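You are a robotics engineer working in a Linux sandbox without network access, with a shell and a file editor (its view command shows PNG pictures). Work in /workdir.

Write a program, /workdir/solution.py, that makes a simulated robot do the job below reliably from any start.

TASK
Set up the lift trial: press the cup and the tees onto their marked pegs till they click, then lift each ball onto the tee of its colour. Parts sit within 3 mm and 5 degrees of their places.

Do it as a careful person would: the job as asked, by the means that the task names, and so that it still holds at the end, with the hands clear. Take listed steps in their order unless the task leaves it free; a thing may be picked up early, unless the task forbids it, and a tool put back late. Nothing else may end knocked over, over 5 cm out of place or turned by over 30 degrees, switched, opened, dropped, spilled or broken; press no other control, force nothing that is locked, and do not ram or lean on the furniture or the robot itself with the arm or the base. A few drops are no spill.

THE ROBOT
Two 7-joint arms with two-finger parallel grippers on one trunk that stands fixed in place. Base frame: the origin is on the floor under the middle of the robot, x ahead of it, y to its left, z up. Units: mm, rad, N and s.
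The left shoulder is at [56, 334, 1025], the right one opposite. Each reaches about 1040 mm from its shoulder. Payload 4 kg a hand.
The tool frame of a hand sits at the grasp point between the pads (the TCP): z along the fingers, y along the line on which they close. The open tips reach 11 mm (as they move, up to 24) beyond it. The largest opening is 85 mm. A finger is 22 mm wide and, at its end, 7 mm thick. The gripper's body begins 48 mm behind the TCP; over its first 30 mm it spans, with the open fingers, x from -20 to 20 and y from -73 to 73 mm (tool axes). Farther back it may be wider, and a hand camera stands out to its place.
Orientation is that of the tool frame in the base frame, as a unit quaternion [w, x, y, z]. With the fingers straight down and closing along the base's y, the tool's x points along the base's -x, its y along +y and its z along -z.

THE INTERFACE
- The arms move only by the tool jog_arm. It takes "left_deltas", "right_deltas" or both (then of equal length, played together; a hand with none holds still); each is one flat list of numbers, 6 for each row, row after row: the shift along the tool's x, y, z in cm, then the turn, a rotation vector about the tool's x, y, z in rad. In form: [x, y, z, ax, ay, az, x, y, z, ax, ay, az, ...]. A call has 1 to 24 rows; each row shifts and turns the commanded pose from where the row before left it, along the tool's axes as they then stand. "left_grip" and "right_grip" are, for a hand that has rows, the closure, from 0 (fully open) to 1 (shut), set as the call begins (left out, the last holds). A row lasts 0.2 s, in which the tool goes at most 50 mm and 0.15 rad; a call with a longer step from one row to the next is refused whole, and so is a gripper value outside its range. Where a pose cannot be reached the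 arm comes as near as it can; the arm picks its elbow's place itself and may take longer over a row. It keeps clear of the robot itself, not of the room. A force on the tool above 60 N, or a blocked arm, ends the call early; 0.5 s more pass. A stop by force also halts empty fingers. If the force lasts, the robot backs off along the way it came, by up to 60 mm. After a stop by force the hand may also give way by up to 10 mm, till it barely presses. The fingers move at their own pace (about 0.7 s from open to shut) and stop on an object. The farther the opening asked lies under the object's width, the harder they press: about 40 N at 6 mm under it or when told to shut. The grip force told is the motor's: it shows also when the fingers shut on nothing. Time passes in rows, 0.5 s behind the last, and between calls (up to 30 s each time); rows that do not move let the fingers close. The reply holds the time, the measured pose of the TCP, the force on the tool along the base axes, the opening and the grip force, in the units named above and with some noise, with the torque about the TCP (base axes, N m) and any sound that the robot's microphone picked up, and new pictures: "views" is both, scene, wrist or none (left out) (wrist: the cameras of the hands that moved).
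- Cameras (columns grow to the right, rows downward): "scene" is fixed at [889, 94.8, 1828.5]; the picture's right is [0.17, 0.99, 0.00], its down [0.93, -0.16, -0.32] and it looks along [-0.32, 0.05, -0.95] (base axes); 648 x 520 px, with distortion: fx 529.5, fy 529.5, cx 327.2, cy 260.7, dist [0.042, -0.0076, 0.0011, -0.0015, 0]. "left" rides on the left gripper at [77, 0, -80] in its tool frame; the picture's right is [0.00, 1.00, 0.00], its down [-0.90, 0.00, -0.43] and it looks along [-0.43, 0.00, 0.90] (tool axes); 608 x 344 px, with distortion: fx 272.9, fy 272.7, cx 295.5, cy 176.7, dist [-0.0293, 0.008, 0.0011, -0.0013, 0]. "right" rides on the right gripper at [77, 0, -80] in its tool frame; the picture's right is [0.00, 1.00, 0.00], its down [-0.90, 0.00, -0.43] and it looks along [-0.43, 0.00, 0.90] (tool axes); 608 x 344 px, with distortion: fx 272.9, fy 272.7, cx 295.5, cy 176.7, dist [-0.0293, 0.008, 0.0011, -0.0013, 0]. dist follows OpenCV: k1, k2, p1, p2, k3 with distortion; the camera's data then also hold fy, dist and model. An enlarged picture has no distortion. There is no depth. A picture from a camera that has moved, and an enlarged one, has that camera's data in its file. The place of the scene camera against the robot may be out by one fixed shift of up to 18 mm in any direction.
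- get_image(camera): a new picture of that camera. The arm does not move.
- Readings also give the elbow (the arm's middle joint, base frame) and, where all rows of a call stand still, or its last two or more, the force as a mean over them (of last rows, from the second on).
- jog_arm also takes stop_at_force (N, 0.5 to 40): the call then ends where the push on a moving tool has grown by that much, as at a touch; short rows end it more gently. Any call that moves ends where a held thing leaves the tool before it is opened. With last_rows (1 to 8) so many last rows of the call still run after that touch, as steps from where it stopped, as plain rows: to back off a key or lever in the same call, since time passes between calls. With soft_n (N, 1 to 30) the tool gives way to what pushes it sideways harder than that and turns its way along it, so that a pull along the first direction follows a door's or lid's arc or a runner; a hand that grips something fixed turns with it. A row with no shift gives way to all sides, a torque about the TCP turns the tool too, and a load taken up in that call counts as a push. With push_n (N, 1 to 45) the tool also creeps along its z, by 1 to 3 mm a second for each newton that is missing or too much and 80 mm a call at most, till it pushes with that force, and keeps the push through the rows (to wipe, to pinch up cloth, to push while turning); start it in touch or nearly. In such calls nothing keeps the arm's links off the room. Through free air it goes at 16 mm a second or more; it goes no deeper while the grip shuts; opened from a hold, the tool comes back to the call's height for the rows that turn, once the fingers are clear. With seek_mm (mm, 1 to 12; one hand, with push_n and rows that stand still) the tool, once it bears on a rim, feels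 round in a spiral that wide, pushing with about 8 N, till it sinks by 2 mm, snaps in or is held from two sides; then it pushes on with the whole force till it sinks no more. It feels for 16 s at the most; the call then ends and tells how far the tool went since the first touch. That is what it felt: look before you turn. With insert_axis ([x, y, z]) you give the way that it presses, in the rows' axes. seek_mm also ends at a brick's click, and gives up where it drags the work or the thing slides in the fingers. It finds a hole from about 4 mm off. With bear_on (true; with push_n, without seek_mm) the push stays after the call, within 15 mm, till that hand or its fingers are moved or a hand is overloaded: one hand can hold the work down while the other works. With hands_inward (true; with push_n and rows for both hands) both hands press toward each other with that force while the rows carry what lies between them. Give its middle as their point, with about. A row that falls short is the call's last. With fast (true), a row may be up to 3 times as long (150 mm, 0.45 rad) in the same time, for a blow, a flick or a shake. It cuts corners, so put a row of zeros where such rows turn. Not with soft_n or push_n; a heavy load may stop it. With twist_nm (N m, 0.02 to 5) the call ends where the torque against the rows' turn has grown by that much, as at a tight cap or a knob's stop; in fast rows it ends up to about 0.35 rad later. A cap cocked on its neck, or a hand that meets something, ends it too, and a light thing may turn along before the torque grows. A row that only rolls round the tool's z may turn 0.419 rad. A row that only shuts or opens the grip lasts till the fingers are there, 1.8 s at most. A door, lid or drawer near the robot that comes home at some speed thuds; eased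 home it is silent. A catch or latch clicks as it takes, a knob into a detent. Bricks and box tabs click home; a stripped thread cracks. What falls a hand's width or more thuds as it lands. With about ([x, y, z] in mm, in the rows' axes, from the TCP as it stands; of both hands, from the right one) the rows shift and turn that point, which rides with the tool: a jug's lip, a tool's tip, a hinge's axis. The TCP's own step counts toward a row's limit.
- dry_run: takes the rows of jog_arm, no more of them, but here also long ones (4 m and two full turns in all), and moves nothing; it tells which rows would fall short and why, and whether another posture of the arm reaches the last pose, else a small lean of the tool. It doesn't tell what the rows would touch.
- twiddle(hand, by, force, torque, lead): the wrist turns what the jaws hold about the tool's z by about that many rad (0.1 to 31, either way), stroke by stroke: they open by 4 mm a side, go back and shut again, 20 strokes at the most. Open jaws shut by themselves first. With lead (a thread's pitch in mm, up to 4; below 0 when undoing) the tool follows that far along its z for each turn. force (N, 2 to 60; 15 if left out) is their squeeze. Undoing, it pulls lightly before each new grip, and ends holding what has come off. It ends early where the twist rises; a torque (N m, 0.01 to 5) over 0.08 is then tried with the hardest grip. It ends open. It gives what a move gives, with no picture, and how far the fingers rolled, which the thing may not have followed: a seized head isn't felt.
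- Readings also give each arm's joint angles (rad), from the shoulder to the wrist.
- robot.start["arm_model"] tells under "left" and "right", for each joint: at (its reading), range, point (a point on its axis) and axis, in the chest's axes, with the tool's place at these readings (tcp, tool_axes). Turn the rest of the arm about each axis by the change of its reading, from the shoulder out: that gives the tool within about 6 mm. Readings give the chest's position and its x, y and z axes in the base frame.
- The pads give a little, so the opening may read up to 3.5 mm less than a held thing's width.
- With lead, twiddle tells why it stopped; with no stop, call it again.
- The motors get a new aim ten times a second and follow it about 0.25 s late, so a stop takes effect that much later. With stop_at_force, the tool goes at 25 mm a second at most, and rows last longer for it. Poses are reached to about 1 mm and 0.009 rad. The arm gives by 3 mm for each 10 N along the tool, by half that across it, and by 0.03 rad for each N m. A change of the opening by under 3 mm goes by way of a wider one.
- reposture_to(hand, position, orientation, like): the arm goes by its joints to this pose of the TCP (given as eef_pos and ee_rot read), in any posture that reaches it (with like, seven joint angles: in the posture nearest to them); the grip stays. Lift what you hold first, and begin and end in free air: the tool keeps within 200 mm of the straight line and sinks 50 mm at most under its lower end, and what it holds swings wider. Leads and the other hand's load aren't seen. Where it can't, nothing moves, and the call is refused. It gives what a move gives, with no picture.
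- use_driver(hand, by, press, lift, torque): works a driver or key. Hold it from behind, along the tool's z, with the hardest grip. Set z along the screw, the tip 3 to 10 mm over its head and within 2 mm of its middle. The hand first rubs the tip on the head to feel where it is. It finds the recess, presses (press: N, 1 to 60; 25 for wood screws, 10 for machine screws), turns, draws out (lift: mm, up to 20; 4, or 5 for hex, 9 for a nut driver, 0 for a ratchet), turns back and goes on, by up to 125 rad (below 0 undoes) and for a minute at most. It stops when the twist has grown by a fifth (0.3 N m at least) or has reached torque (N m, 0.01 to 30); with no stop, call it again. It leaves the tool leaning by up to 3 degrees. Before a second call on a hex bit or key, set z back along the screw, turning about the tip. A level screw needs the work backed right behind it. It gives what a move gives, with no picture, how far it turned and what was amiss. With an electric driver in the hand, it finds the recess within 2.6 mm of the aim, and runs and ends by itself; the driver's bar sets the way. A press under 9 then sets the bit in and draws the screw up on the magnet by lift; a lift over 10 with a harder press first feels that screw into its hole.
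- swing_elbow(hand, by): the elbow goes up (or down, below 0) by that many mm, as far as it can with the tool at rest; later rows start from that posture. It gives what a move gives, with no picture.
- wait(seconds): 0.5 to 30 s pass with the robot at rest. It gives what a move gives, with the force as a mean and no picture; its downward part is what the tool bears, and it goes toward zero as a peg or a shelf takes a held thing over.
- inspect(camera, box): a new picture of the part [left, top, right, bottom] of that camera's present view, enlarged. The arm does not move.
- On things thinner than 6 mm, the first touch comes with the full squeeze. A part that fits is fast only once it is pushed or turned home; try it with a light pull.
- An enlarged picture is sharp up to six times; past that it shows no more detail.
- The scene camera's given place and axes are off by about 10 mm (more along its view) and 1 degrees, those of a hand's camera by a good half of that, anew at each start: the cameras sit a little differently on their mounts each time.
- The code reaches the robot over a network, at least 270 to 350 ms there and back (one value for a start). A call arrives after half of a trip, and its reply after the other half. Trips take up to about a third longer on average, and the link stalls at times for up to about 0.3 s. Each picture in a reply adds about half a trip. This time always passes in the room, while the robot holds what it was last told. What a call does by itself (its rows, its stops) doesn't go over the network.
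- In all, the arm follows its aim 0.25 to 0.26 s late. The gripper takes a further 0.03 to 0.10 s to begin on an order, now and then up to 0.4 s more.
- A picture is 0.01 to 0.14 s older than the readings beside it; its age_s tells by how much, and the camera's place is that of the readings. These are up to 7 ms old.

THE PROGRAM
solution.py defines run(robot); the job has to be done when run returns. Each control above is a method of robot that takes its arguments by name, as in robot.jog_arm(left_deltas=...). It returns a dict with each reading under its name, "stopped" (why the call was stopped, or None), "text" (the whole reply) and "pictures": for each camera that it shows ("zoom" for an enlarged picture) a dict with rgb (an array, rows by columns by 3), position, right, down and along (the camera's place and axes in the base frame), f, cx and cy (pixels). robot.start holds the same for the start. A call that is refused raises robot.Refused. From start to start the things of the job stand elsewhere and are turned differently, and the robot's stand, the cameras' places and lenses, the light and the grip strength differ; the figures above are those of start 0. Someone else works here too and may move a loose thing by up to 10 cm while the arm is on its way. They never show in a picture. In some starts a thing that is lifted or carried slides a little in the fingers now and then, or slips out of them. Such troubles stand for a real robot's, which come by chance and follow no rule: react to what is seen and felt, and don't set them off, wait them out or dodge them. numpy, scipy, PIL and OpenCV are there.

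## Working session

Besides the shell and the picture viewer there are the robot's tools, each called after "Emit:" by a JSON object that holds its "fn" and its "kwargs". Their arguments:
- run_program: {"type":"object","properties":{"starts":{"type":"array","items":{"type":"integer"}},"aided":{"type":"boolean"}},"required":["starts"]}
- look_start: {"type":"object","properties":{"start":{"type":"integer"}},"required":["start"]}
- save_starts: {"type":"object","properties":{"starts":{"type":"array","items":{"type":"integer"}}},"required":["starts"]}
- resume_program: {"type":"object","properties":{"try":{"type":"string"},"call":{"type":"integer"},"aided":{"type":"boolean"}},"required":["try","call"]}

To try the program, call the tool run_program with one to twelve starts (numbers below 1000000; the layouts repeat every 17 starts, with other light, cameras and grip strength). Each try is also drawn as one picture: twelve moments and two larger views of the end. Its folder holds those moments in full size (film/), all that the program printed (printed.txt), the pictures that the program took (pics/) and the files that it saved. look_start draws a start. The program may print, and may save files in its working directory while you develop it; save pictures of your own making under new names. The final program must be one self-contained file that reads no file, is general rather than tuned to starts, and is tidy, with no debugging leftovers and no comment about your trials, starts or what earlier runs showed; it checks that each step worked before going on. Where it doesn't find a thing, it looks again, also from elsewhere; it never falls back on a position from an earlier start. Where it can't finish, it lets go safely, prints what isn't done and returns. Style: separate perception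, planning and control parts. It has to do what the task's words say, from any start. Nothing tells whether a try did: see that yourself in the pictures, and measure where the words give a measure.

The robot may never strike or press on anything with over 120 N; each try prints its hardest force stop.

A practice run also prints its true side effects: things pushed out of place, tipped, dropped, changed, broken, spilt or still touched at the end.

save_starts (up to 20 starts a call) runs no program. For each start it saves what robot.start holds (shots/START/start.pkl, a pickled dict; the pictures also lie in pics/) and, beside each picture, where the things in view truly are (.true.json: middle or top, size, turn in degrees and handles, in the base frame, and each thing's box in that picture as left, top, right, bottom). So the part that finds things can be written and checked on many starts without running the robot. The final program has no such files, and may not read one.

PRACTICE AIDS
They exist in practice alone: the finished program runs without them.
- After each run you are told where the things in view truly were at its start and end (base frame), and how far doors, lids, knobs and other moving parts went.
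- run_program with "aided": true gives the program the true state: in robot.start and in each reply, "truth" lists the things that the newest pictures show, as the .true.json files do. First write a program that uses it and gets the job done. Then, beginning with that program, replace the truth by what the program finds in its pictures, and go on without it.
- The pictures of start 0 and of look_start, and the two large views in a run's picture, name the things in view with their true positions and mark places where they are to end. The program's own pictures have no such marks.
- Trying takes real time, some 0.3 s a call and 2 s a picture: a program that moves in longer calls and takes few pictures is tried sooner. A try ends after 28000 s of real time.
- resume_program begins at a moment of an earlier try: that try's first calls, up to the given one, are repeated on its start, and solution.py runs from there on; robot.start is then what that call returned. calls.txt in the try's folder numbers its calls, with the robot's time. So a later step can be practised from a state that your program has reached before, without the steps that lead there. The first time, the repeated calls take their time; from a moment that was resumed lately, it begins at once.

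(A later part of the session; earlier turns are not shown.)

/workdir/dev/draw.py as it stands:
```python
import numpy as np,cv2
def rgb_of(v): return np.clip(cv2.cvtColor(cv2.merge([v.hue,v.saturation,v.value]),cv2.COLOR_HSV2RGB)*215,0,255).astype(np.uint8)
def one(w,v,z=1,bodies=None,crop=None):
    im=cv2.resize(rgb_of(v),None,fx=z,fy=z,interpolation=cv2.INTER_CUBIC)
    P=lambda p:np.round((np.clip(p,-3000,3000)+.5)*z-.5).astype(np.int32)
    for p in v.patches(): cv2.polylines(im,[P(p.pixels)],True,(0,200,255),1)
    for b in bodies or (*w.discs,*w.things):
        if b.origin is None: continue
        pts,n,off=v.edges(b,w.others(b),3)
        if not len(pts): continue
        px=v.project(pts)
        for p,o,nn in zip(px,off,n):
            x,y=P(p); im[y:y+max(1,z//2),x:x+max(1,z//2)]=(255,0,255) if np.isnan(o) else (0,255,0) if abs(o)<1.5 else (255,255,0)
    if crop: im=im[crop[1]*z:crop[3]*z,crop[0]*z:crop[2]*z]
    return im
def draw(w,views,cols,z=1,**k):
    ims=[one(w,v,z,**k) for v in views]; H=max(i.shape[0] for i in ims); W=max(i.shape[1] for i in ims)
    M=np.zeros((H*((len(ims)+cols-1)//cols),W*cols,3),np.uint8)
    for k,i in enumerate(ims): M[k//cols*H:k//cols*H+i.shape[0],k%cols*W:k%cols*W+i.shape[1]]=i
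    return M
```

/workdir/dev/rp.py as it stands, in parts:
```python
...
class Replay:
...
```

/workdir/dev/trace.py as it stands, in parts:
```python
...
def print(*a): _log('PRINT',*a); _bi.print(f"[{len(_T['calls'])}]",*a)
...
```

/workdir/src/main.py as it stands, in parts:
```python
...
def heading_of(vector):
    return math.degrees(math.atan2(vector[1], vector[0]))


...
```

```bash
cd /workdir; for s in 4 7 11; do echo "== $s"; cut -c1-300 runs/012_start$s/trace.txt; done; echo; sed -n 1,22p runs/012_start10/trace.txt | cut -c1-330
```

```text
== 4
[  1 t=  5.5] jog right 24 {'right_grip': 0.0} [500.4, -429.1, 1025.9] gap 85.4 F [-0.3, -0.6, -0.5]
[  2 t= 11.2] jog left 24 {'left_grip': 0.0} [499.4, 429.8, 1025.2] gap 85.1 F [-0.2, -0.6, 0.5]
[  4 t= 15.2] jog left 12 {'left_grip': 0.0} [686.0, 20.8, 954.7] gap 85.1 F [-0.1, -0.6, 0.5]
[  6 t= 18.2] jog left 8 {'left_grip': 0.0} [752.3, -61.9, 958.0] gap 85.1 F [-0.6, -0.1, -0.2]
[  8 t= 21.9] jog left 7 {'left_grip': 0.0} [562.7, 82.6, 959.4] gap 85.1 F [-0.2, -0.3, 0.0]
[ 10 t= 25.8] jog left 7 {'left_grip': 0.0} [792.8, 18.1, 956.4] gap 85.1 F [1.6, 0.1, 0.5]
[ 12 t= 30.1] jog left 14 {'left_grip': 0.0} [499.6, 429.2, 1025.0] gap 85.1 F [-0.1, -0.7, -0.1]
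[ 13 t= 33.6] jog right 12 {'right_grip': 0.0} [684.8, -52.2, 955.3] gap 85.4 F [-0.1, -0.5, 0.4]
[ 15 t= 36.6] jog right 8 {'right_grip': 0.0} [803.9, -50.9, 958.2] gap 85.4 F [-0.4, 0.2, -0.4]
[ 17 t= 40.2] jog right 7 {'right_grip': 0.0} [573.0, -103.0, 957.6] gap 85.4 F [0.8, 0.0, -0.2]
[ 19 t= 45.4] jog right 7 {'right_grip': 0.0} [765.8, 35.7, 958.8] gap 85.4 F [0.6, 0.4, 0.5]
[ 21 t= 49.9] jog right 14 {'right_grip': 0.0} [501.4, -430.0, 1026.6] gap 85.4 F [0.5, -0.1, -0.4]
[ 22 t= 49.9] ev1 fit_board None 1.1s moved [4.9, -0.5, 0.0]
[ 22 t= 49.9] ev2 fit_board None 0.6s moved [2.8, 3.2, 0.0]
[ 22 t= 49.9] ev3 fit_board None 0.6s moved [2.9, -1.4, 0.0]
[ 22 t= 49.9] ev4 fit_board None 0.7s moved [-0.7, -5.8, 0.0]
[ 22 t= 49.9] ev5 fit_board None 0.5s moved [-1.6, 1.7, 0.0]
[ 22 t= 49.9] ev6 fit_board None 0.6s moved [-10.2, -5.7, 0.0]
[ 22 t= 49.9] ev7 fit_board None 0.8s moved [-1.6, 1.8, 0.0]
[ 22 t= 49.9] ev8 fit_board None 0.6s moved [-5.5, -2.0, 0.0]
[ 22 t= 49.9] ev0 calibrate False 6.8s board:[5.0, -8.0, 0.3] axis [-0.05, -1.0, 0.0] true tilt 0 table 730.0 match 0.31 0.02 scene [0.0, 0.0, 0.0][0.0, 0.0, 0.0] left [0.0, 0.0, 0.0][0.0, 0.0, 0.0] right [0.0, 0.0, 0.0][0.0, 0.0, 0.0]
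[ 23 t= 60.6] jog left 11 {'left_grip': 0.0} [625.8, 37.8, 960.0] gap 85.1 F [0.5, -0.1, -0.3]
[ 25 t= 63.6] jog left 8 {'left_grip': 0.0} [674.4, -20.9, 958.3] gap 85.1 F [1.0, -0.3, 0.0] left hand out of reach, approached as far as the arm can: row 5 (row 5: joint 7 at its end (1 is at the should
[ 25 t= 63.6] PRINT Setback: the left hand fell short.
[ 27 t= 69.4] jog left 13 {'left_grip': 0.0} [501.0, 431.0, 1025.7] gap 85.1 F [0.9, -0.2, -0.8]
[ 27 t= 69.4] PRINT Not in place: red ball, yellow ball, green ball, blue ball, purple ball, cup, red tee, yellow tee, green tee, blue tee, purple tee.
[ 27 t= 69.4] cpu 8.214122948
== 7
[  1 t=  5.5] jog right 24 {'right_grip': 0.0} [500.5, -429.5, 1024.4] gap 85.3 F [0.2, 0.4, -0.6]
[  2 t= 11.2] jog left 24 {'left_grip': 0.0} [500.2, 429.8, 1024.7] gap 85.5 F [-0.2, -0.3, -0.2]
[  4 t= 15.5] jog left 12 {'left_grip': 0.0} [664.7, 34.6, 959.0] gap 85.5 F [0.2, 1.0, 0.1]
[  6 t= 18.6] jog left 8 {'left_grip': 0.0} [752.6, -57.1, 958.5] gap 85.5 F [0.1, 0.6, 1.1]
[  8 t= 22.2] jog left 7 {'left_grip': 0.0} [564.8, 85.9, 955.5] gap 85.5 F [0.2, -1.0, -0.2]
[ 10 t= 26.7] jog left 7 {'left_grip': 0.0} [795.7, 30.5, 957.7] gap 85.5 F [0.0, 0.4, -0.8]
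[ 12 t= 31.0] jog left 13 {'left_grip': 0.0} [499.4, 429.8, 1023.1] gap 85.5 F [-0.2, 0.3, -0.2]
[ 13 t= 34.4] jog right 12 {'right_grip': 0.0} [665.0, -37.7, 956.3] gap 85.3 F [1.1, -0.2, -0.2]
[ 15 t= 37.5] jog right 8 {'right_grip': 0.0} [798.4, -31.1, 958.0] gap 85.3 F [-0.6, 0.3, 0.3]
[ 17 t= 41.2] jog right 7 {'right_grip': 0.0} [561.4, -83.5, 955.8] gap 85.3 F [0.3, -0.1, -0.3]
[ 19 t= 45.6] jog right 7 {'right_grip': 0.0} [753.9, 59.2, 961.3] gap 85.3 F [0.0, 0.5, 0.5]
[ 21 t= 50.2] jog right 15 {'right_grip': 0.0} [500.5, -428.4, 1025.3] gap 85.3 F [0.0, 0.2, 0.0]
[ 22 t= 50.2] ev1 fit_board None 0.9s moved [-3.6, 5.4, 0.0]
[ 22 t= 50.2] ev2 fit_board None 0.5s moved [5.0, 6.8, 0.0]
[ 22 t= 50.2] ev3 fit_board None 0.6s moved [1.4, 3.1, 0.0]
[ 22 t= 50.2] ev4 fit_board None 0.5s moved [3.3, -0.3, 0.0]
[ 22 t= 50.2] ev5 fit_board None 0.5s moved [-0.0, -2.0, 0.0]
[ 22 t= 50.2] ev6 fit_board None 0.6s moved [-1.1, -4.9, 0.0]
[ 22 t= 50.2] ev7 fit_board None 0.8s moved [0.1, -3.8, 0.0]
[ 22 t= 50.2] ev8 fit_board None 0.5s moved [0.4, 5.7, 0.0]
[ 22 t= 50.2] ev0 calibrate False 6.4s board:[13.5, 7.4, 0.3] axis [-0.06, -1.0, 0.0] true tilt 0 table 730.0 match 0.27 0.23 scene [0.0, 0.0, 0.0][0.0, 0.0, 0.0] left [0.0, 0.0, 0.0][0.0, 0.0, 0.0] right [0.0, 0.0, 0.0][0.0, 0.0, 0.0]
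[ 23 t= 60.6] jog left 11 {'left_grip': 0.0} [628.2, 37.9, 956.1] gap 85.5 F [-0.3, -0.2, -0.1]
[ 25 t= 63.8] jog left 8 {'left_grip': 0.0} [674.6, -20.7, 959.8] gap 85.5 F [-0.8, -1.1, -0.6] left hand out of reach, approached as far as the arm can: row 5 (row 5: joint 7 at its end (1 is at the should
[ 25 t= 63.8] PRINT Setback: the left hand fell short.
[ 27 t= 69.9] jog left 13 {'left_grip': 0.0} [498.5, 431.3, 1026.8] gap 85.5 F [-0.3, -1.0, -0.4]
[ 27 t= 69.9] PRINT Not in place: red ball, yellow ball, green ball, blue ball, purple ball, cup, red tee, yellow tee, green tee, blue tee, purple tee.
[ 27 t= 69.9] cpu 7.810253426
== 11
[  1 t=  5.5] jog right 24 {'right_grip': 0.0} [500.7, -429.5, 1024.9] gap 85.0 F [-0.5, -0.3, 0.2]
[  2 t= 11.1] jog left 24 {'left_grip': 0.0} [499.6, 430.3, 1024.2] gap 85.1 F [-0.8, -0.2, 0.7]
[  4 t= 14.9] jog left 11 {'left_grip': 0.0} [648.4, 45.9, 957.2] gap 85.1 F [0.0, -0.1, -0.9]
[  6 t= 18.0] jog left 8 {'left_grip': 0.0} [738.3, -52.5, 958.0] gap 85.1 F [0.4, -0.2, 0.7]
[  8 t= 21.9] jog left 7 {'left_grip': 0.0} [564.3, 87.7, 959.0] gap 85.1 F [0.1, 0.0, 0.7]
[ 10 t= 25.4] jog left 7 {'left_grip': 0.0} [783.4, 36.3, 959.7] gap 85.1 F [0.2, -0.5, 0.1]
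[ 12 t= 29.5] jog left 13 {'left_grip': 0.0} [501.6, 432.3, 1022.0] gap 85.1 F [0.4, -0.3, 0.1]
[ 13 t= 32.9] jog right 12 {'right_grip': 0.0} [648.9, -28.6, 956.8] gap 85.0 F [-0.2, 0.0, -0.4]
[ 15 t= 35.9] jog right 8 {'right_grip': 0.0} [783.6, -18.8, 959.0] gap 85.0 F [-0.5, -0.8, -0.3]
[ 17 t= 39.2] jog right 7 {'right_grip': 0.0} [559.7, -75.6, 957.7] gap 85.0 F [0.0, -0.9, -0.5]
[ 19 t= 43.4] jog right 7 {'right_grip': 0.0} [736.9, 72.3, 957.3] gap 85.0 F [-0.4, 0.3, -0.2]
[ 21 t= 47.8] jog right 15 {'right_grip': 0.0} [501.4, -430.5, 1025.0] gap 85.0 F [0.3, -0.2, -0.3]
[ 22 t= 47.8] ev1 fit_board None 0.8s moved [-3.3, 3.6, 0.0]
[ 22 t= 47.8] ev2 fit_board None 0.6s moved [-9.2, 2.1, 0.0]
[ 22 t= 47.8] ev3 fit_board None 0.6s moved [-6.1, 4.1, 0.0]
[ 22 t= 47.8] ev4 fit_board None 0.7s moved [-2.2, 8.7, 0.0]
[ 22 t= 47.8] ev5 fit_board None 0.6s moved [0.1, 0.2, 0.0]
[ 22 t= 47.8] ev6 fit_board None 0.5s moved [9.0, 5.8, 0.0]
[ 22 t= 47.8] ev7 fit_board None 0.5s moved [4.6, 2.0, 0.0]
[ 22 t= 47.8] ev8 fit_board None 0.7s moved [3.4, 0.3, 0.0]
[ 22 t= 47.8] ev0 calibrate False 6.5s board:[3.8, 5.6, 0.3] axis [-0.01, -1.0, 0.0] true tilt 0 table 730.0 match 0.31 0.19 scene [0.0, 0.0, 0.0][0.0, 0.0, 0.0] left [0.0, 0.0, 0.0][0.0, 0.0, 0.0] right [0.0, 0.0, 0.0][0.0, 0.0, 0.0]
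[ 23 t= 58.2] jog left 11 {'left_grip': 0.0} [623.3, 38.0, 958.4] gap 85.1 F [0.1, -0.4, -0.1]
[ 25 t= 61.0] jog left 8 {'left_grip': 0.0} [674.4, -22.1, 958.9] gap 85.1 F [-0.1, -0.4, -0.6] left hand out of reach, approached as far as the arm can: row 5 (row 5: joint 7 at its end (1 is at the should
[ 25 t= 61.0] PRINT Setback: the left hand fell short.
[ 27 t= 66.8] jog left 13 {'left_grip': 0.0} [499.3, 430.0, 1023.1] gap 85.1 F [0.1, -0.6, 0.1]
[ 27 t= 66.8] PRINT Not in place: red ball, yellow ball, green ball, blue ball, purple ball, cup, red tee, yellow tee, green tee, blue tee, purple tee.
[ 27 t= 66.8] cpu 8.033688515

[  1 t=  5.5] jog right 24 {'right_grip': 0.0} [499.1, -428.0, 1025.5] gap 85.2 F [-0.1, 0.2, 0.2]
[  2 t= 11.2] jog left 24 {'left_grip': 0.0} [500.0, 431.1, 1024.5] gap 85.0 F [-0.1, 0.0, -0.2]
[  4 t= 15.4] jog left 12 {'left_grip': 0.0} [652.3, 24.5, 958.4] gap 85.0 F [0.3, -0.6, 0.1]
[  6 t= 18.4] jog left 8 {'left_grip': 0.0} [739.2, -75.4, 957.2] gap 85.0 F [-0.6, 0.2, -0.5]
[  8 t= 22.4] jog left 7 {'left_grip': 0.0} [556.0, 69.6, 960.6] gap 85.0 F [0.0, 0.6, 0.1]
[ 10 t= 26.1] jog left 7 {'left_grip': 0.0} [786.8, 18.5, 957.2] gap 85.0 F [0.6, -0.2, 0.4]
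[ 12 t= 30.6] jog left 14 {'left_grip': 0.0} [501.4, 432.0, 1023.6] gap 85.0 F [-0.6, -0.5, -0.1]
[ 13 t= 33.8] jog right 11 {'right_grip': 0.0} [652.4, -53.5, 958.5] gap 85.2 F [0.2, 0.7, -0.1]
[ 15 t= 36.8] jog right 8 {'right_grip': 0.0} [785.9, -40.7, 957.8] gap 85.2 F [0.7, -0.4, 0.0]
[ 17 t= 40.3] jog right 7 {'right_grip': 0.0} [565.7, -90.1, 957.7] gap 85.2 F [-0.2, 0.4, -0.5]
[ 19 t= 45.1] jog right 7 {'right_grip': 0.0} [742.8, 49.4, 953.4] gap 85.2 F [-0.9, -0.4, -0.4]
[ 21 t= 49.6] jog right 14 {'right_grip': 0.0} [500.8, -431.2, 1030.2] gap 85.2 F [0.4, -1.6, -0.1]
[ 22 t= 49.6] ev1 fit_board None 0.7s moved [5.5, 9.7, 0.0]
[ 22 t= 49.6] ev2 fit_board None 0.4s moved [-2.9, -5.3, -0.3]
[ 22 t= 49.6] ev3 fit_board None 0.3s moved [1.5, 0.5, 0.3]
[ 22 t= 49.6] ev4 fit_board None 0.7s moved [-0.7, -0.2, -0.3]
[ 22 t= 49.6] ev5 fit_board None 0.6s moved [-0.0, -0.0, 0.0]
[ 22 t= 49.6] ev6 update None 37.1s red ball:[-0.8, 0.2, -1.0] yellow ball:[0.2, 0.7, -0.1] green ball:[-0.1, 0.0, -0.2] blue ball:[-0.4, 0.6, -0.6] purple ball:[0.9, 0.5, -0.9] cup:[0.9, 0.1, -0.6] red tee:[0.6, -0.1, -1.1] yellow tee:[1.3, -0.5, -1.0] green tee:[0.6, -1.0, -0.8] blue tee:[0.1, -0.2, -0.6] purple tee:[0.6, 0.2,
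[ 22 t= 49.6] ev7 fit_board None 2.1s moved [-0.0, -0.0, 0.0]
[ 22 t= 49.6] ev0 calibrate True 42.6s board:[4.0, -0.2, 0.0] axis [-0.01, -1.0, 0.0] true tilt 0 table 729.7 match 0.95 0.99 scene [-0.6, -7.1, -2.1][-0.0036, 0.0203, -0.016] left [-4.3, 0.5, -11.0][-0.0041, 0.0051, 0.0017] right [2.9, 0.3, 1.9][-0.0077, 0.0081, -0.0112]
[ 22 t= 49.6] ===== cup
[ 24 t= 83.3] jog right 10 {'right_grip': 0.19} [628.2, -250.6, 834.1] gap 69.0 F [-0.8, 1.5, -0.4]
```

```bash
cd /workdir && cat > /tmp/j.py <<'EOF'
from rp import *
R=Replay(sys.argv[1]); a,b=int(sys.argv[2]),int(sys.argv[3])
for i,(n,k,r) in enumerate(R.T['calls']):
    if a<=i+1<=b and n=='jog_arm':
        s='left' if 'left_deltas' in k else 'right'
        A=Rotation.from_quat(np.roll(r[s+'_ee_rot'],-1)).as_matrix()
        print(i+1,s,r[s+'_eef_pos'],'h %.0f t %.0f'%(heading_of(A[:,1])+90,math.degrees(math.atan2(A[2,0],-A[2,2]))),r[s+'_joint angles'],r[s+'_elbow'],[l[:400] for l in r['text'].split('\n') if 'reach' in l])
    elif a<=i+1<=b and n=='dry_run' and 'short' in r['text']: print(i+1,r['text'])
EOF
dev/py /tmp/j.py 012_start4 1 30; python3 -c "
import pickle;s=pickle.load(open('/workdir/shots/0/start.pkl','rb'));print(s['arm_model']['left'])"
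```

```text
1 right [500.4, -429.1, 1025.9] h 0 t 30 [-0.398, 0.063, -0.061, 2.012, -0.3, 0.583, 0.552] [82.0, -344.4, 1444.5] []
2 left [499.4, 429.8, 1025.2] h 0 t 30 [-0.595, 0.07, -0.267, 2.009, -0.274, 0.578, 0.524] [80.6, 353.1, 1443.1] []
4 left [686.0, 20.8, 954.7] h -26 t 15 [0.342, 0.852, -0.295, 0.904, 0.255, 1.157, -0.124] [358.0, 231.5, 1302.7] []
6 left [752.3, -61.9, 958.0] h 19 t 35 [0.737, 1.101, 0.147, 0.478, 0.403, 1.25, -1.086] [341.9, 81.6, 1215.8] []
8 left [562.7, 82.6, 959.4] h -26 t 50 [1.091, 0.445, 0.843, 2.208, 0.866, -0.44, -0.97] [155.7, 166.3, 1402.8] []
10 left [792.8, 18.1, 956.4] h -71 t 35 [0.346, 1.129, 0.663, 0.496, 1.976, -1.389, -1.904] [419.4, 209.6, 1200.6] []
12 left [499.6, 429.2, 1025.0] h -0 t 30 [0.949, 0.173, 1.48, 2.039, 2.487, -0.712, -2.229] [114.8, 275.2, 1435.2] []
13 right [684.8, -52.2, 955.3] h 24 t 15 [0.353, 0.792, -0.148, 1.0, 0.127, 1.096, -0.07] [341.8, -232.4, 1321.4] []
15 right [803.9, -50.9, 958.2] h 69 t 35 [0.061, 1.152, -0.564, 0.449, 0.014, 1.243, 0.983] [443.4, -315.6, 1198.6] []
17 right [573.0, -103.0, 957.6] h 24 t 50 [0.105, 0.396, -0.387, 2.18, -0.417, -0.312, 0.48] [218.8, -319.2, 1414.9] []
19 right [765.8, 35.7, 958.8] h -21 t 35 [0.911, 1.241, 1.391, 0.518, -0.827, 1.316, -0.773] [312.5, -20.3, 1155.0] []
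21 right [501.4, -430.0, 1026.6] h 0 t 30 [0.932, 0.175, 1.468, 2.028, -0.651, 0.721, 0.911] [113.7, -273.0, 1435.3] []
23 left [625.8, 37.8, 960.0] h -27 t 15 [0.974, 0.827, 1.054, 1.253, 2.309, -1.206, -2.623] [242.6, 74.7, 1305.4] []
25 left [674.4, -20.9, 958.3] h -1 t 27 [1.154, 1.269, 1.785, 1.145, 1.733, -1.421, -3.065] [235.0, -34.6, 1147.9] ['left hand out of reach, approached as far as the arm can: row 5 (row 5: joint 7 at its end (1 is at the shoulder); short by 19.0 mm and 0.122 rad)']
27 left [501.0, 431.0, 1025.7] h -0 t 30 [0.806, 0.756, 1.953, 2.026, 1.936, -1.382, -1.724] [268.6, 128.9, 1328.6] []
{'at': [-0.82432, 0.44803, -0.01641, 1.5132, 0.00768, 1.18037, -2.33508], 'range': [[-3.05433, 3.05433], [-2.19911, 2.19911], [-3.05433, 3.05433], [0.03491, 2.53073], [-3.05433, 3.05433], [-2.04204, 2.04204], [-3.05433, 3.05433]], 'point': [[60.0, 330.0, -128.4], [56.1, 333.6, 0.0], [113.3, 404.9, 189.6], [179.8, 467.4, 379.3], [317.8, 602.1, 300.0], [385.7, 672.7, 259.7], [385.8, 672.6, 92.3]], 'axis': [[0.0, 0.0, -1.0], [-0.7341, 0.6791, 0.0], [0.2942, 0.318, 0.9013], [-0.7239, 0.6899, -0.0071], [0.64, 0.6676, -0.3805], [-0.7219, 0.692, -0.0001], [0.0001, 0.0, -1.0]], 'slides': [False, False, False, False, False, False, False], 'tcp': [385.8, 672.6, -49.8], 'tool_axes': [[-1.0, 0.0, -0.0001], [0.0, 1.0, 0.0], [0.0001, 0.0, -1.0]]}
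```

```bash
cd /workdir && cat > /tmp/j2.py <<'EOF'
from rp import *
for run in sys.argv[1:]:
    R=Replay(run); print('==',run)
    for s in ('right','left'):
        out=[]
        for i,(n,k,r) in enumerate(R.T['calls']):
            if n=='jog_arm' and s+'_deltas' in k and len(k[s+'_deltas'])>=6*7:
                q=r[s+'_joint angles']; out.append('%.1f/%.1f/%.1f/%.1f'%(q[2],q[4],q[5],q[6]))
        print(s,' '.join(out))
    print('short',sum(n=='dry_run' and 'short' in r['text'] for n,k,r in R.T['calls']))
EOF
dev/py /tmp/j2.py 012_start3 012_start5 012_start8 012_start9 012_start10 010_start0
```

```text
== 012_start3
right -0.1/-0.3/0.6/0.6 -0.2/0.2/1.1/-0.1 -0.6/0.1/1.2/1.0 -0.3/-0.3/-0.3/0.4 1.3/-0.8/1.3/-0.8 1.4/-0.6/0.7/0.8 0.6/-1.6/0.4/1.4 0.6/-1.2/0.7/1.4 1.1/-0.9/0.7/-0.3 0.7/-0.9/0.7/0.6 0.5/-1.1/0.4/0.9 0.7/-1.0/0.6/0.6 1.0/-0.8/0.6/-0.0 0.6/-0.9/0.6/0.6 0.6/-0.9/0.4/0.8 0.6/-0.8/0.6/0.6 0.7/-0.9/0.6/0.7 0.6/-0.8/0.6/0.6 1.0/-0.4/0.6/0.7
left -0.4/-0.2/0.6/0.5 -0.4/0.3/1.0/-0.2 0.1/0.5/1.2/-1.2 1.0/1.0/-0.5/-1.1 0.8/1.9/-1.4/-1.8 1.6/2.3/-0.8/-2.1 0.8/1.7/-1.0/-1.3 0.7/1.8/-0.9/-1.5 0.7/1.8/-0.9/-1.6 0.7/1.8/-1.0/-1.0 0.7/1.9/-0.9/-1.6 0.7/1.9/-0.9/-1.7 1.0/1.7/-0.5/-2.4 0.8/1.9/-0.9/-1.8 0.8/1.9/-0.9/-2.0 0.9/1.4/-0.6/-1.6 0.8/2.0/-0.9/-2.0 0.8/2.0/-1.0/-2.1 0.9/1.7/-0.6/-2.0 0.9/2.1/-0.9/-2.3 0.9/2.1/-1.0/-2.4 1.6/2.3/-0.8/-2.1
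short 0
== 012_start5
right -0.5/-0.2/0.6/0.5 -0.5/0.4/1.1/-0.2 -0.9/0.3/1.3/0.9 -0.1/-0.1/-0.3/0.1 1.1/-0.5/1.3/-0.8 1.0/-0.4/0.6/0.7 0.4/-1.2/0.2/1.1 0.6/-0.9/0.5/0.8 0.4/-1.1/0.3/1.0 0.6/-0.9/0.7/0.5 0.5/-0.9/0.5/0.7 0.5/-1.0/0.4/0.9 0.6/-0.9/0.6/0.6 1.0/-0.8/0.7/-0.1 0.6/-0.8/0.6/0.6 0.7/-0.9/0.6/0.7 0.6/-0.8/0.6/0.6 0.9/-0.4/0.6/0.7
left -0.6/-0.2/0.6/0.5 -0.5/0.4/1.1/-0.3 -0.1/0.6/1.3/-1.2 1.1/1.0/-0.6/-1.2 0.8/1.8/-1.4/-1.9 1.7/2.3/-0.9/-2.0 0.8/1.8/-1.1/-1.5 0.8/1.7/-1.0/-1.5 0.8/1.7/-1.0/-1.6 0.8/1.8/-1.2/-1.2 0.8/1.8/-1.0/-1.6 0.8/1.8/-1.0/-1.7 1.2/1.8/-0.7/-2.7 0.9/1.8/-1.0/-1.8 0.9/1.8/-0.9/-1.9 1.0/1.6/-0.7/-1.9 0.9/1.9/-1.0/-1.9 0.9/1.9/-1.0/-2.1 1.0/1.8/-0.8/-2.2 1.0/2.0/-1.0/-2.2 0.9/2.0/-1.0/-2.4 1.6/2.3/-0.9/-2.0
short 0
== 012_start8
right -0.3/-0.3/0.6/0.5 -0.3/0.2/1.1/-0.1 -0.7/0.2/1.2/0.9 -0.2/-0.3/-0.3/0.3 1.3/-0.7/1.3/-0.8 1.3/-0.5/0.7/0.8 0.4/-1.4/0.2/1.4 1.4/-1.0/1.0/-0.2 0.7/-1.4/0.8/1.4 0.9/-1.2/0.8/0.6 0.9/-1.3/0.7/0.9 0.9/-1.2/0.8/0.7 0.9/-1.3/0.6/1.1 0.9/-1.2/0.8/0.8 1.0/-1.2/0.7/0.9 0.9/-1.2/0.7/0.8 1.0/-1.1/0.8/0.8 0.9/-1.1/0.7/0.8 1.5/-0.7/0.7/0.9
left -0.6/-0.2/0.6/0.4 -0.5/0.4/1.1/-0.2 -0.1/0.6/1.3/-1.1 1.1/1.0/-0.6/-1.2 0.8/1.8/-1.4/-1.9 1.7/2.2/-0.9/-2.0 1.4/1.7/-0.9/-2.8 1.1/1.6/-1.3/-1.3 1.0/1.6/-1.2/-1.4 0.9/1.9/-1.6/-0.7 1.0/1.7/-1.1/-1.5 1.0/1.6/-1.1/-1.7 1.2/1.5/-0.9/-2.0 1.0/1.7/-1.2/-1.6 1.0/1.7/-1.1/-1.8 1.2/1.4/-0.9/-1.8 1.1/1.7/-1.1/-1.9 1.1/1.7/-1.1/-2.0 1.2/1.5/-0.8/-1.8 1.2/1.8/-1.1/-2.2 1.1/1.8/-1.1/-2.3 1.8/2.0/-1.1/-1.8
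short 0
== 012_start9
right -0.1/-0.3/0.6/0.6 -0.2/0.1/1.0/-0.1 -0.6/0.0/1.2/1.0 -0.4/-0.4/-0.3/0.5 1.4/-0.8/1.3/-0.7 1.5/-0.6/0.7/0.9 0.6/-1.5/0.5/1.6 1.3/-0.9/0.9/-0.3 1.0/-1.0/0.6/0.0 0.7/-1.0/0.7/0.6 0.6/-1.0/0.6/0.7 1.0/-0.9/0.6/0.0 0.6/-0.9/0.6/0.7 0.7/-0.9/0.6/0.7 0.6/-0.9/0.6/0.7 0.6/-0.9/0.4/0.8 0.6/-0.9/0.6/0.7 1.0/-0.4/0.6/0.7
left -0.6/-0.2/0.6/0.5 -0.5/0.4/1.1/-0.3 -0.1/0.6/1.3/-1.1 1.1/1.0/-0.6/-1.2 0.8/1.9/-1.4/-1.9 1.6/2.3/-0.9/-2.0 0.8/1.7/-1.0/-1.3 0.8/1.7/-1.0/-1.5 0.8/1.7/-0.9/-1.6 0.8/1.8/-1.1/-1.1 0.8/1.8/-1.0/-1.6 0.8/1.8/-1.0/-1.7 1.1/1.8/-0.7/-2.6 0.9/1.8/-0.9/-1.8 0.9/1.8/-1.0/-1.9 1.0/1.5/-0.7/-1.8 0.9/1.9/-1.0/-1.9 0.9/1.9/-1.0/-2.1 1.0/1.7/-0.7/-2.1 1.0/2.0/-1.0/-2.3 1.0/2.0/-1.0/-2.4 1.7/2.3/-0.9/-2.0
short 0
== 012_start10
right -0.1/-0.3/0.6/0.5 -0.2/0.1/1.0/-0.1 -0.6/0.1/1.2/1.0 -0.3/-0.4/-0.3/0.4 1.4/-0.8/1.3/-0.7 1.5/-0.6/0.7/0.9 0.8/-1.5/0.6/1.6 1.2/-1.0/0.7/0.0 1.4/-0.6/0.7/0.9 1.0/-1.1/0.8/0.8 0.9/-1.1/0.7/0.8 1.4/-0.6/0.7/0.8
left -0.4/-0.2/0.6/0.5 -0.4/0.3/1.1/-0.2 0.0/0.5/1.2/-1.1 1.0/1.0/-0.5/-1.1 0.8/1.9/-1.4/-1.9 1.6/2.3/-0.8/-2.0 0.7/1.9/-1.2/-1.1 0.9/1.6/-0.6/-2.0 0.9/1.7/-0.6/-2.0 0.9/1.9/-0.7/-2.2 0.9/1.9/-0.7/-2.2 1.0/2.0/-0.9/-2.5 1.0/1.9/-0.8/-2.4 1.6/2.4/-0.8/-2.1 1.3/1.8/-0.8/-2.9 0.7/1.8/-0.8/-1.5 0.6/1.8/-0.8/-1.6 1.3/2.4/-0.7/-2.2 0.9/2.2/-1.0/-1.9 1.4/2.1/-0.5/-2.8 0.3/2.4/-1.4/-0.8 0.4/2.1/-0.7/-1.6 0.5/2.1/-0.8/-1.8 0.7/1.9/-0.5/-2.2 0.5/2.1/-0.7/-1.9 0.5/2.1/-0.7/-2.0 0.5/1.8/-0.3/-1.9 0.5/2.2/-0.8/-2.1 0.5/2.2/-0.8/-2.2 0.4/1.9/-0.3/-2.0 0.6/2.3/-0.8/-2.4 0.6/2.3/-0.9/-2.5 -0.2/2.9/-0.6/-2.6
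short 2
== 010_start0
right 0.0/-0.3/0.6/0.6 -0.1/0.1/1.4/-0.0 -0.6/-0.1/0.9/1.1 -0.3/-0.6/-0.2/0.6 1.6/-1.0/1.2/-0.5 1.6/-0.9/0.8/1.1 1.0/-1.6/0.6/1.4 1.0/-1.5/0.7/1.2 0.6/-1.1/1.6/2.0 1.0/-1.3/0.8/0.7 0.9/-1.2/0.8/0.8 0.9/-1.2/0.8/0.7 0.9/-1.3/0.6/1.1 0.9/-1.2/0.8/0.8 1.0/-1.2/0.8/0.8 1.0/-1.2/0.8/0.8 1.0/-1.2/0.7/0.9 1.0/-1.1/0.8/0.8 -1.4/-2.7/-0.6/3.0 -1.0/-2.1/-0.7/2.9 -1.6/-2.4/-0.7/2.7
left -1.1/0.1/0.6/0.2 -0.7/0.6/1.4/-0.2 -0.2/0.8/1.1/-1.5 -0.4/2.5/0.3/-2.4 -0.5/2.9/-0.9/-2.0 0.1/2.8/-0.6/-2.6 -0.0/2.6/-1.0/-1.6 -0.0/2.5/-0.5/-1.9 -0.0/2.5/-0.5/-1.9 -0.0/2.6/-1.0/-1.4 0.1/2.4/-0.6/-1.9 0.1/2.4/-0.6/-2.0 0.4/2.3/-0.4/-2.5 0.1/2.5/-0.6/-2.2 0.2/2.5/-0.6/-2.3 0.3/2.3/-0.3/-2.3 0.2/2.5/-0.7/-2.2 0.2/2.5/-0.7/-2.3 0.4/2.4/-0.4/-2.5 0.4/2.5/-0.7/-2.5 0.4/2.5/-0.8/-2.6 -0.2/2.9/-0.6/-2.6
short 1
```

```bash
cd /workdir && for s in 3 5 8 9 10; do grep -E "ev6 update" runs/012_start$s/trace.txt | cut -c1-520; done; grep -vE "fit_board|jog (right|left) [1-4] " runs/012_start10/trace.txt | sed -n 14,60p | cut -c1-260
```

```text
[ 22 t= 47.6] ev6 update None 13.3s red ball:[-0.8, 1.0, -0.8] yellow ball:[-1.6, -0.2, 0.6] green ball:[-0.6, 2.2, -1.5] blue ball:[-1.2, -0.2, 0.3] purple ball:[-0.3, 0.1, -0.5] cup:[-1.1, 0.6, -0.7] red tee:[-1.1, 0.2, -0.7] yellow tee:[-1.5, -0.3, -0.2] green tee:[-0.8, 0.6, -0.7] blue tee:[-1.1, 0.1, -0.6] purple tee:[-1.4, -0.6, -0.5] | board 0.96 | 0.89 0.91 0.87 0.92 0.90 0.89 0.92 0.88 0.91 0.91 0.91
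[ 22 t= 50.5] ev6 update None 13.6s red ball:[-0.3, 0.4, -1.9] yellow ball:[-1.1, 0.3, -0.7] green ball:[0.4, 1.4, -2.0] blue ball:[-1.1, 0.4, -0.9] purple ball:[-0.5, 0.7, -1.4] cup:[-0.6, -1.4, -0.7] red tee:[-0.4, -0.5, -1.1] yellow tee:[-0.8, -1.0, -0.5] green tee:[-0.8, -0.6, -0.9] blue tee:[-0.3, -0.8, -0.2] purple tee:[-0.7, -1.6, -0.8] | board 0.97 | 0.91 0.95 0.93 0.92 0.90 0.91 0.96 0.94 0.97 0.96 0.94
[ 22 t= 48.2] ev6 update None 33.8s red ball:[0.6, 0.6, -1.1] yellow ball:[1.0, 0.5, -0.2] green ball:[0.6, 1.2, -1.0] blue ball:[1.0, 1.9, -1.5] purple ball:[0.8, 0.2, -0.8] cup:[0.2, 0.2, -0.5] red tee:[0.6, -0.8, -0.7] yellow tee:[0.6, -0.7, -0.4] green tee:[0.2, -0.7, -0.7] blue tee:[0.5, 0.0, 0.4] purple tee:[1.3, -0.7, 0.0] | board 0.96 | 0.93 0.84 0.95 0.86 0.95 0.75 0.93 0.93 0.91 0.92 0.94
[ 22 t= 49.0] ev6 update None 34.5s red ball:[0.8, 0.9, -1.3] yellow ball:[0.3, -0.2, -0.6] green ball:[0.4, 1.5, -1.3] blue ball:[-0.5, 0.6, -1.1] purple ball:[0.1, 0.6, -1.1] cup:[0.6, 0.8, -0.4] red tee:[0.5, -1.3, -1.1] yellow tee:[0.4, -1.2, -0.9] green tee:[0.1, -0.1, -1.2] blue tee:[1.0, -1.3, -0.2] purple tee:[0.2, -0.2, -1.0] | board 0.95 | 0.92 0.92 0.94 0.94 0.93 0.86 0.93 0.92 0.90 0.94 0.89
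[ 22 t= 49.6] ev6 update None 37.1s red ball:[-0.8, 0.2, -1.0] yellow ball:[0.2, 0.7, -0.1] green ball:[-0.1, 0.0, -0.2] blue ball:[-0.4, 0.6, -0.6] purple ball:[0.9, 0.5, -0.9] cup:[0.9, 0.1, -0.6] red tee:[0.6, -0.1, -1.1] yellow tee:[1.3, -0.5, -1.0] green tee:[0.6, -1.0, -0.8] blue tee:[0.1, -0.2, -0.6] purple tee:[0.6, 0.2, -0.4] | board 0.96 | 0.93 0.75 0.93 0.82 0.89 0.85 0.93 0.90 0.94 0.96 0.96
[ 22 t= 49.6] ev0 calibrate True 42.6s board:[4.0, -0.2, 0.0] axis [-0.01, -1.0, 0.0] true tilt 0 table 729.7 match 0.95 0.99 scene [-0.6, -7.1, -2.1][-0.0036, 0.0203, -0.016] left [-4.3, 0.5, -11.0][-0.0041, 0.0051, 0.0017] right [2.9, 0.3, 1.9][-0.0077, 0.00
[ 22 t= 49.6] ===== cup
[ 24 t= 83.3] jog right 10 {'right_grip': 0.19} [628.2, -250.6, 834.1] gap 69.0 F [-0.8, 1.5, -0.4]
[ 26 t= 83.3] ev8 update None 0.2s  | board 0.97 | 0.91 0.91 0.94 0.85 0.94 0.89 0.92 0.88 0.89 0.82 0.93
[ 26 t= 83.3] ev9 refine True 0.1s cup:[1.6, -0.2, -0.4] match 0.99 moved [0.7, -0.4, 0.2]
[ 31 t= 91.5] ev10 update None 0.0s  | board 0.97 | None None None None None 0.94 None None None 0.80 0.91
[ 31 t= 91.5] ev11 refine True 0.0s cup:[1.5, -0.3, -0.6] match 0.95 moved [-0.1, -0.2, -0.2]
[ 35 t=100.2] jog right 17 {} [654.8, -121.9, 872.7] gap 55.2 F [-0.1, 0.2, -1.2]
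[ 37 t=100.2] ev12 refine_held True 0.1s cup:[0.8, -0.5, -0.2] match 0.95 moved [0.3, 0.4, 0.4] axis [0.003, 0.002, 1.0]
[ 37 t=100.2] ev13 update None 0.1s  | board 0.98 | 0.91 0.90 0.95 0.85 0.94 0.96 0.93 0.92 0.94 None 0.97
[ 43 t=113.8] ===== red tee
[ 46 t=120.3] jog right 10 {'right_grip': 0.0} [503.5, -430.8, 1024.7] gap 84.6 F [0.0, -0.6, -0.2]
[ 47 t=124.7] jog left 17 {'left_grip': 0.52} [624.2, 27.5, 816.7] gap 41.3 F [-0.4, 0.0, -0.3]
[ 49 t=124.7] ev15 update None 0.3s  | board 0.81 | 0.92 0.93 0.96 0.85 0.93 None 0.71 0.71 0.83 0.89 0.98
[ 49 t=124.7] ev16 refine True 0.0s red tee:[-1.1, -0.4, -0.7] match 0.98 moved [-1.7, -0.3, 0.6]
[ 52 t=130.4] ev17 update None 0.1s  | board 0.62 | None None None None None None 0.97 None 0.72 None None
[ 52 t=130.4] ev18 refine True 0.1s red tee:[-1.1, -0.2, -0.9] match 0.98 moved [0.0, 0.1, -0.1]
[ 55 t=137.7] jog left 17 {} [687.6, 172.5, 811.8] gap 27.8 F [-0.8, -0.4, -1.3]
[ 57 t=137.7] ev19 refine_held True 0.1s red tee:[-0.6, -0.5, -0.9] axis [-0.01, 0.0, 1.0] true tilt 1 match 0.92 moved [-0.8, 1.3, -0.5] axis [-0.006, 0.002, 1.0]
[ 57 t=137.7] ev20 update None 0.2s  | board 0.83 | 0.95 0.91 0.93 0.69 0.69 None 0.92 0.80 0.94 0.96 0.98
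[ 62 t=148.8] ===== yellow tee
[ 65 t=154.6] jog left 7 {'left_grip': 0.52} [642.4, 89.9, 840.3] gap 41.1 F [-0.1, -0.7, -0.2]
[ 67 t=154.6] ev22 update None 0.2s  | board 0.98 | 0.89 0.79 0.95 0.84 0.85 0.87 0.95 0.83 0.96 0.95 0.98
[ 67 t=154.6] ev23 refine True 0.0s yellow tee:[0.1, -0.6, -0.4] match 0.98 moved [-1.2, -0.3, 1.0]
[ 70 t=160.2] ev24 update None 0.1s  | board 0.96 | None None None None 0.82 None 0.88 0.97 0.95 None None
[ 70 t=160.2] ev25 refine True 0.0s yellow tee:[-0.2, -0.7, -0.6] match 0.98 moved [-0.2, -0.1, -0.2]
[ 73 t=165.1] jog left 6 {} [688.2, 114.9, 829.3] gap 27.6 F [-0.1, 0.8, -0.8]
[ 75 t=165.1] ev26 refine_held True 0.1s yellow tee:[-0.4, -1.1, -1.2] match 0.96 moved [-0.2, 1.4, 0.4] axis [-0.011, 0.005, 1.0]
[ 75 t=165.1] ev27 update None 0.1s  | board 0.98 | 0.93 0.91 0.96 0.85 0.75 None 0.89 0.96 0.95 0.96 0.98
[ 82 t=177.8] ===== green tee
[ 85 t=184.3] jog left 10 {'left_grip': 0.52} [593.0, -53.5, 866.7] gap 41.2 F [0.7, 0.1, 0.3]
[ 87 t=184.3] ev29 update None 0.3s  | board 0.98 | 0.92 0.91 0.94 0.85 0.95 0.75 None 0.94 0.93 0.94 0.98
[ 87 t=184.3] ev30 refine True 0.0s green tee:[-0.0, -1.2, -0.8] match 0.99 moved [-0.6, -0.2, 0.0]
[ 92 t=192.5] ev31 update None 0.1s  | board 0.95 | None None None None None None None None 0.95 0.80 None
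[ 92 t=192.5] ev32 refine True 0.1s green tee:[-0.5, -1.3, -0.9] match 0.98 moved [-0.5, -0.1, -0.1]
[ 95 t=198.4] jog left 11 {} [689.2, 61.3, 852.9] gap 27.7 F [0.0, 0.1, 0.2]
[ 97 t=198.4] ev33 refine_held True 0.1s green tee:[-0.1, -0.7, -1.6] axis [-0.0, -0.01, 1.0] true tilt 1 match 0.94 moved [0.5, 0.3, 0.6] axis [-0.002, -0.007, 1.0]
[ 97 t=198.4] ev34 update None 0.3s  | board 0.97 | 0.90 0.90 0.93 0.85 0.82 0.91 0.94 0.97 0.94 0.96 0.96
[103 t=210.3] ===== blue tee
[106 t=216.3] jog left 9 {'left_grip': 0.52} [632.3, -167.9, 886.8] gap 41.6 F [0.1, -0.3, -0.7]
[108 t=216.3] ev36 update None 0.3s  | board 0.93 | 0.92 0.91 0.93 0.85 0.93 0.80 None None 0.86 0.90 0.89
[108 t=216.3] ev37 refine True 0.0s blue tee:[-0.8, -0.4, -0.3] match 0.99 moved [-0.9, -0.1, 0.5]
[112 t=223.5] ev38 update None 0.9s  | board 0.94 | None None None None None 0.55 None None None 0.98 0.80
[112 t=223.5] ev39 refine True 0.0s blue tee:[-1.0, -0.6, -0.4] match 0.99 moved [-0.2, -0.2, -0.1]
[115 t=230.6] jog left 13 {} [689.5, 3.8, 879.9] gap 27.6 F [0.4, 0.7, -0.7]
[117 t=230.6] ev40 refine_held True 0.1s blue tee:[-0.5, -0.6, -1.4] axis [-0.01, -0.01, 1.0] true tilt 1 match 0.95 moved [-1.1, 0.0, 0.6] axis [-0.005, -0.01, 1.0]
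[117 t=230.6] ev41 update None 0.3s  | board 0.96 | 0.94 0.92 0.95 0.85 0.94 0.90 0.96 0.92 0.96 0.95 0.94
```

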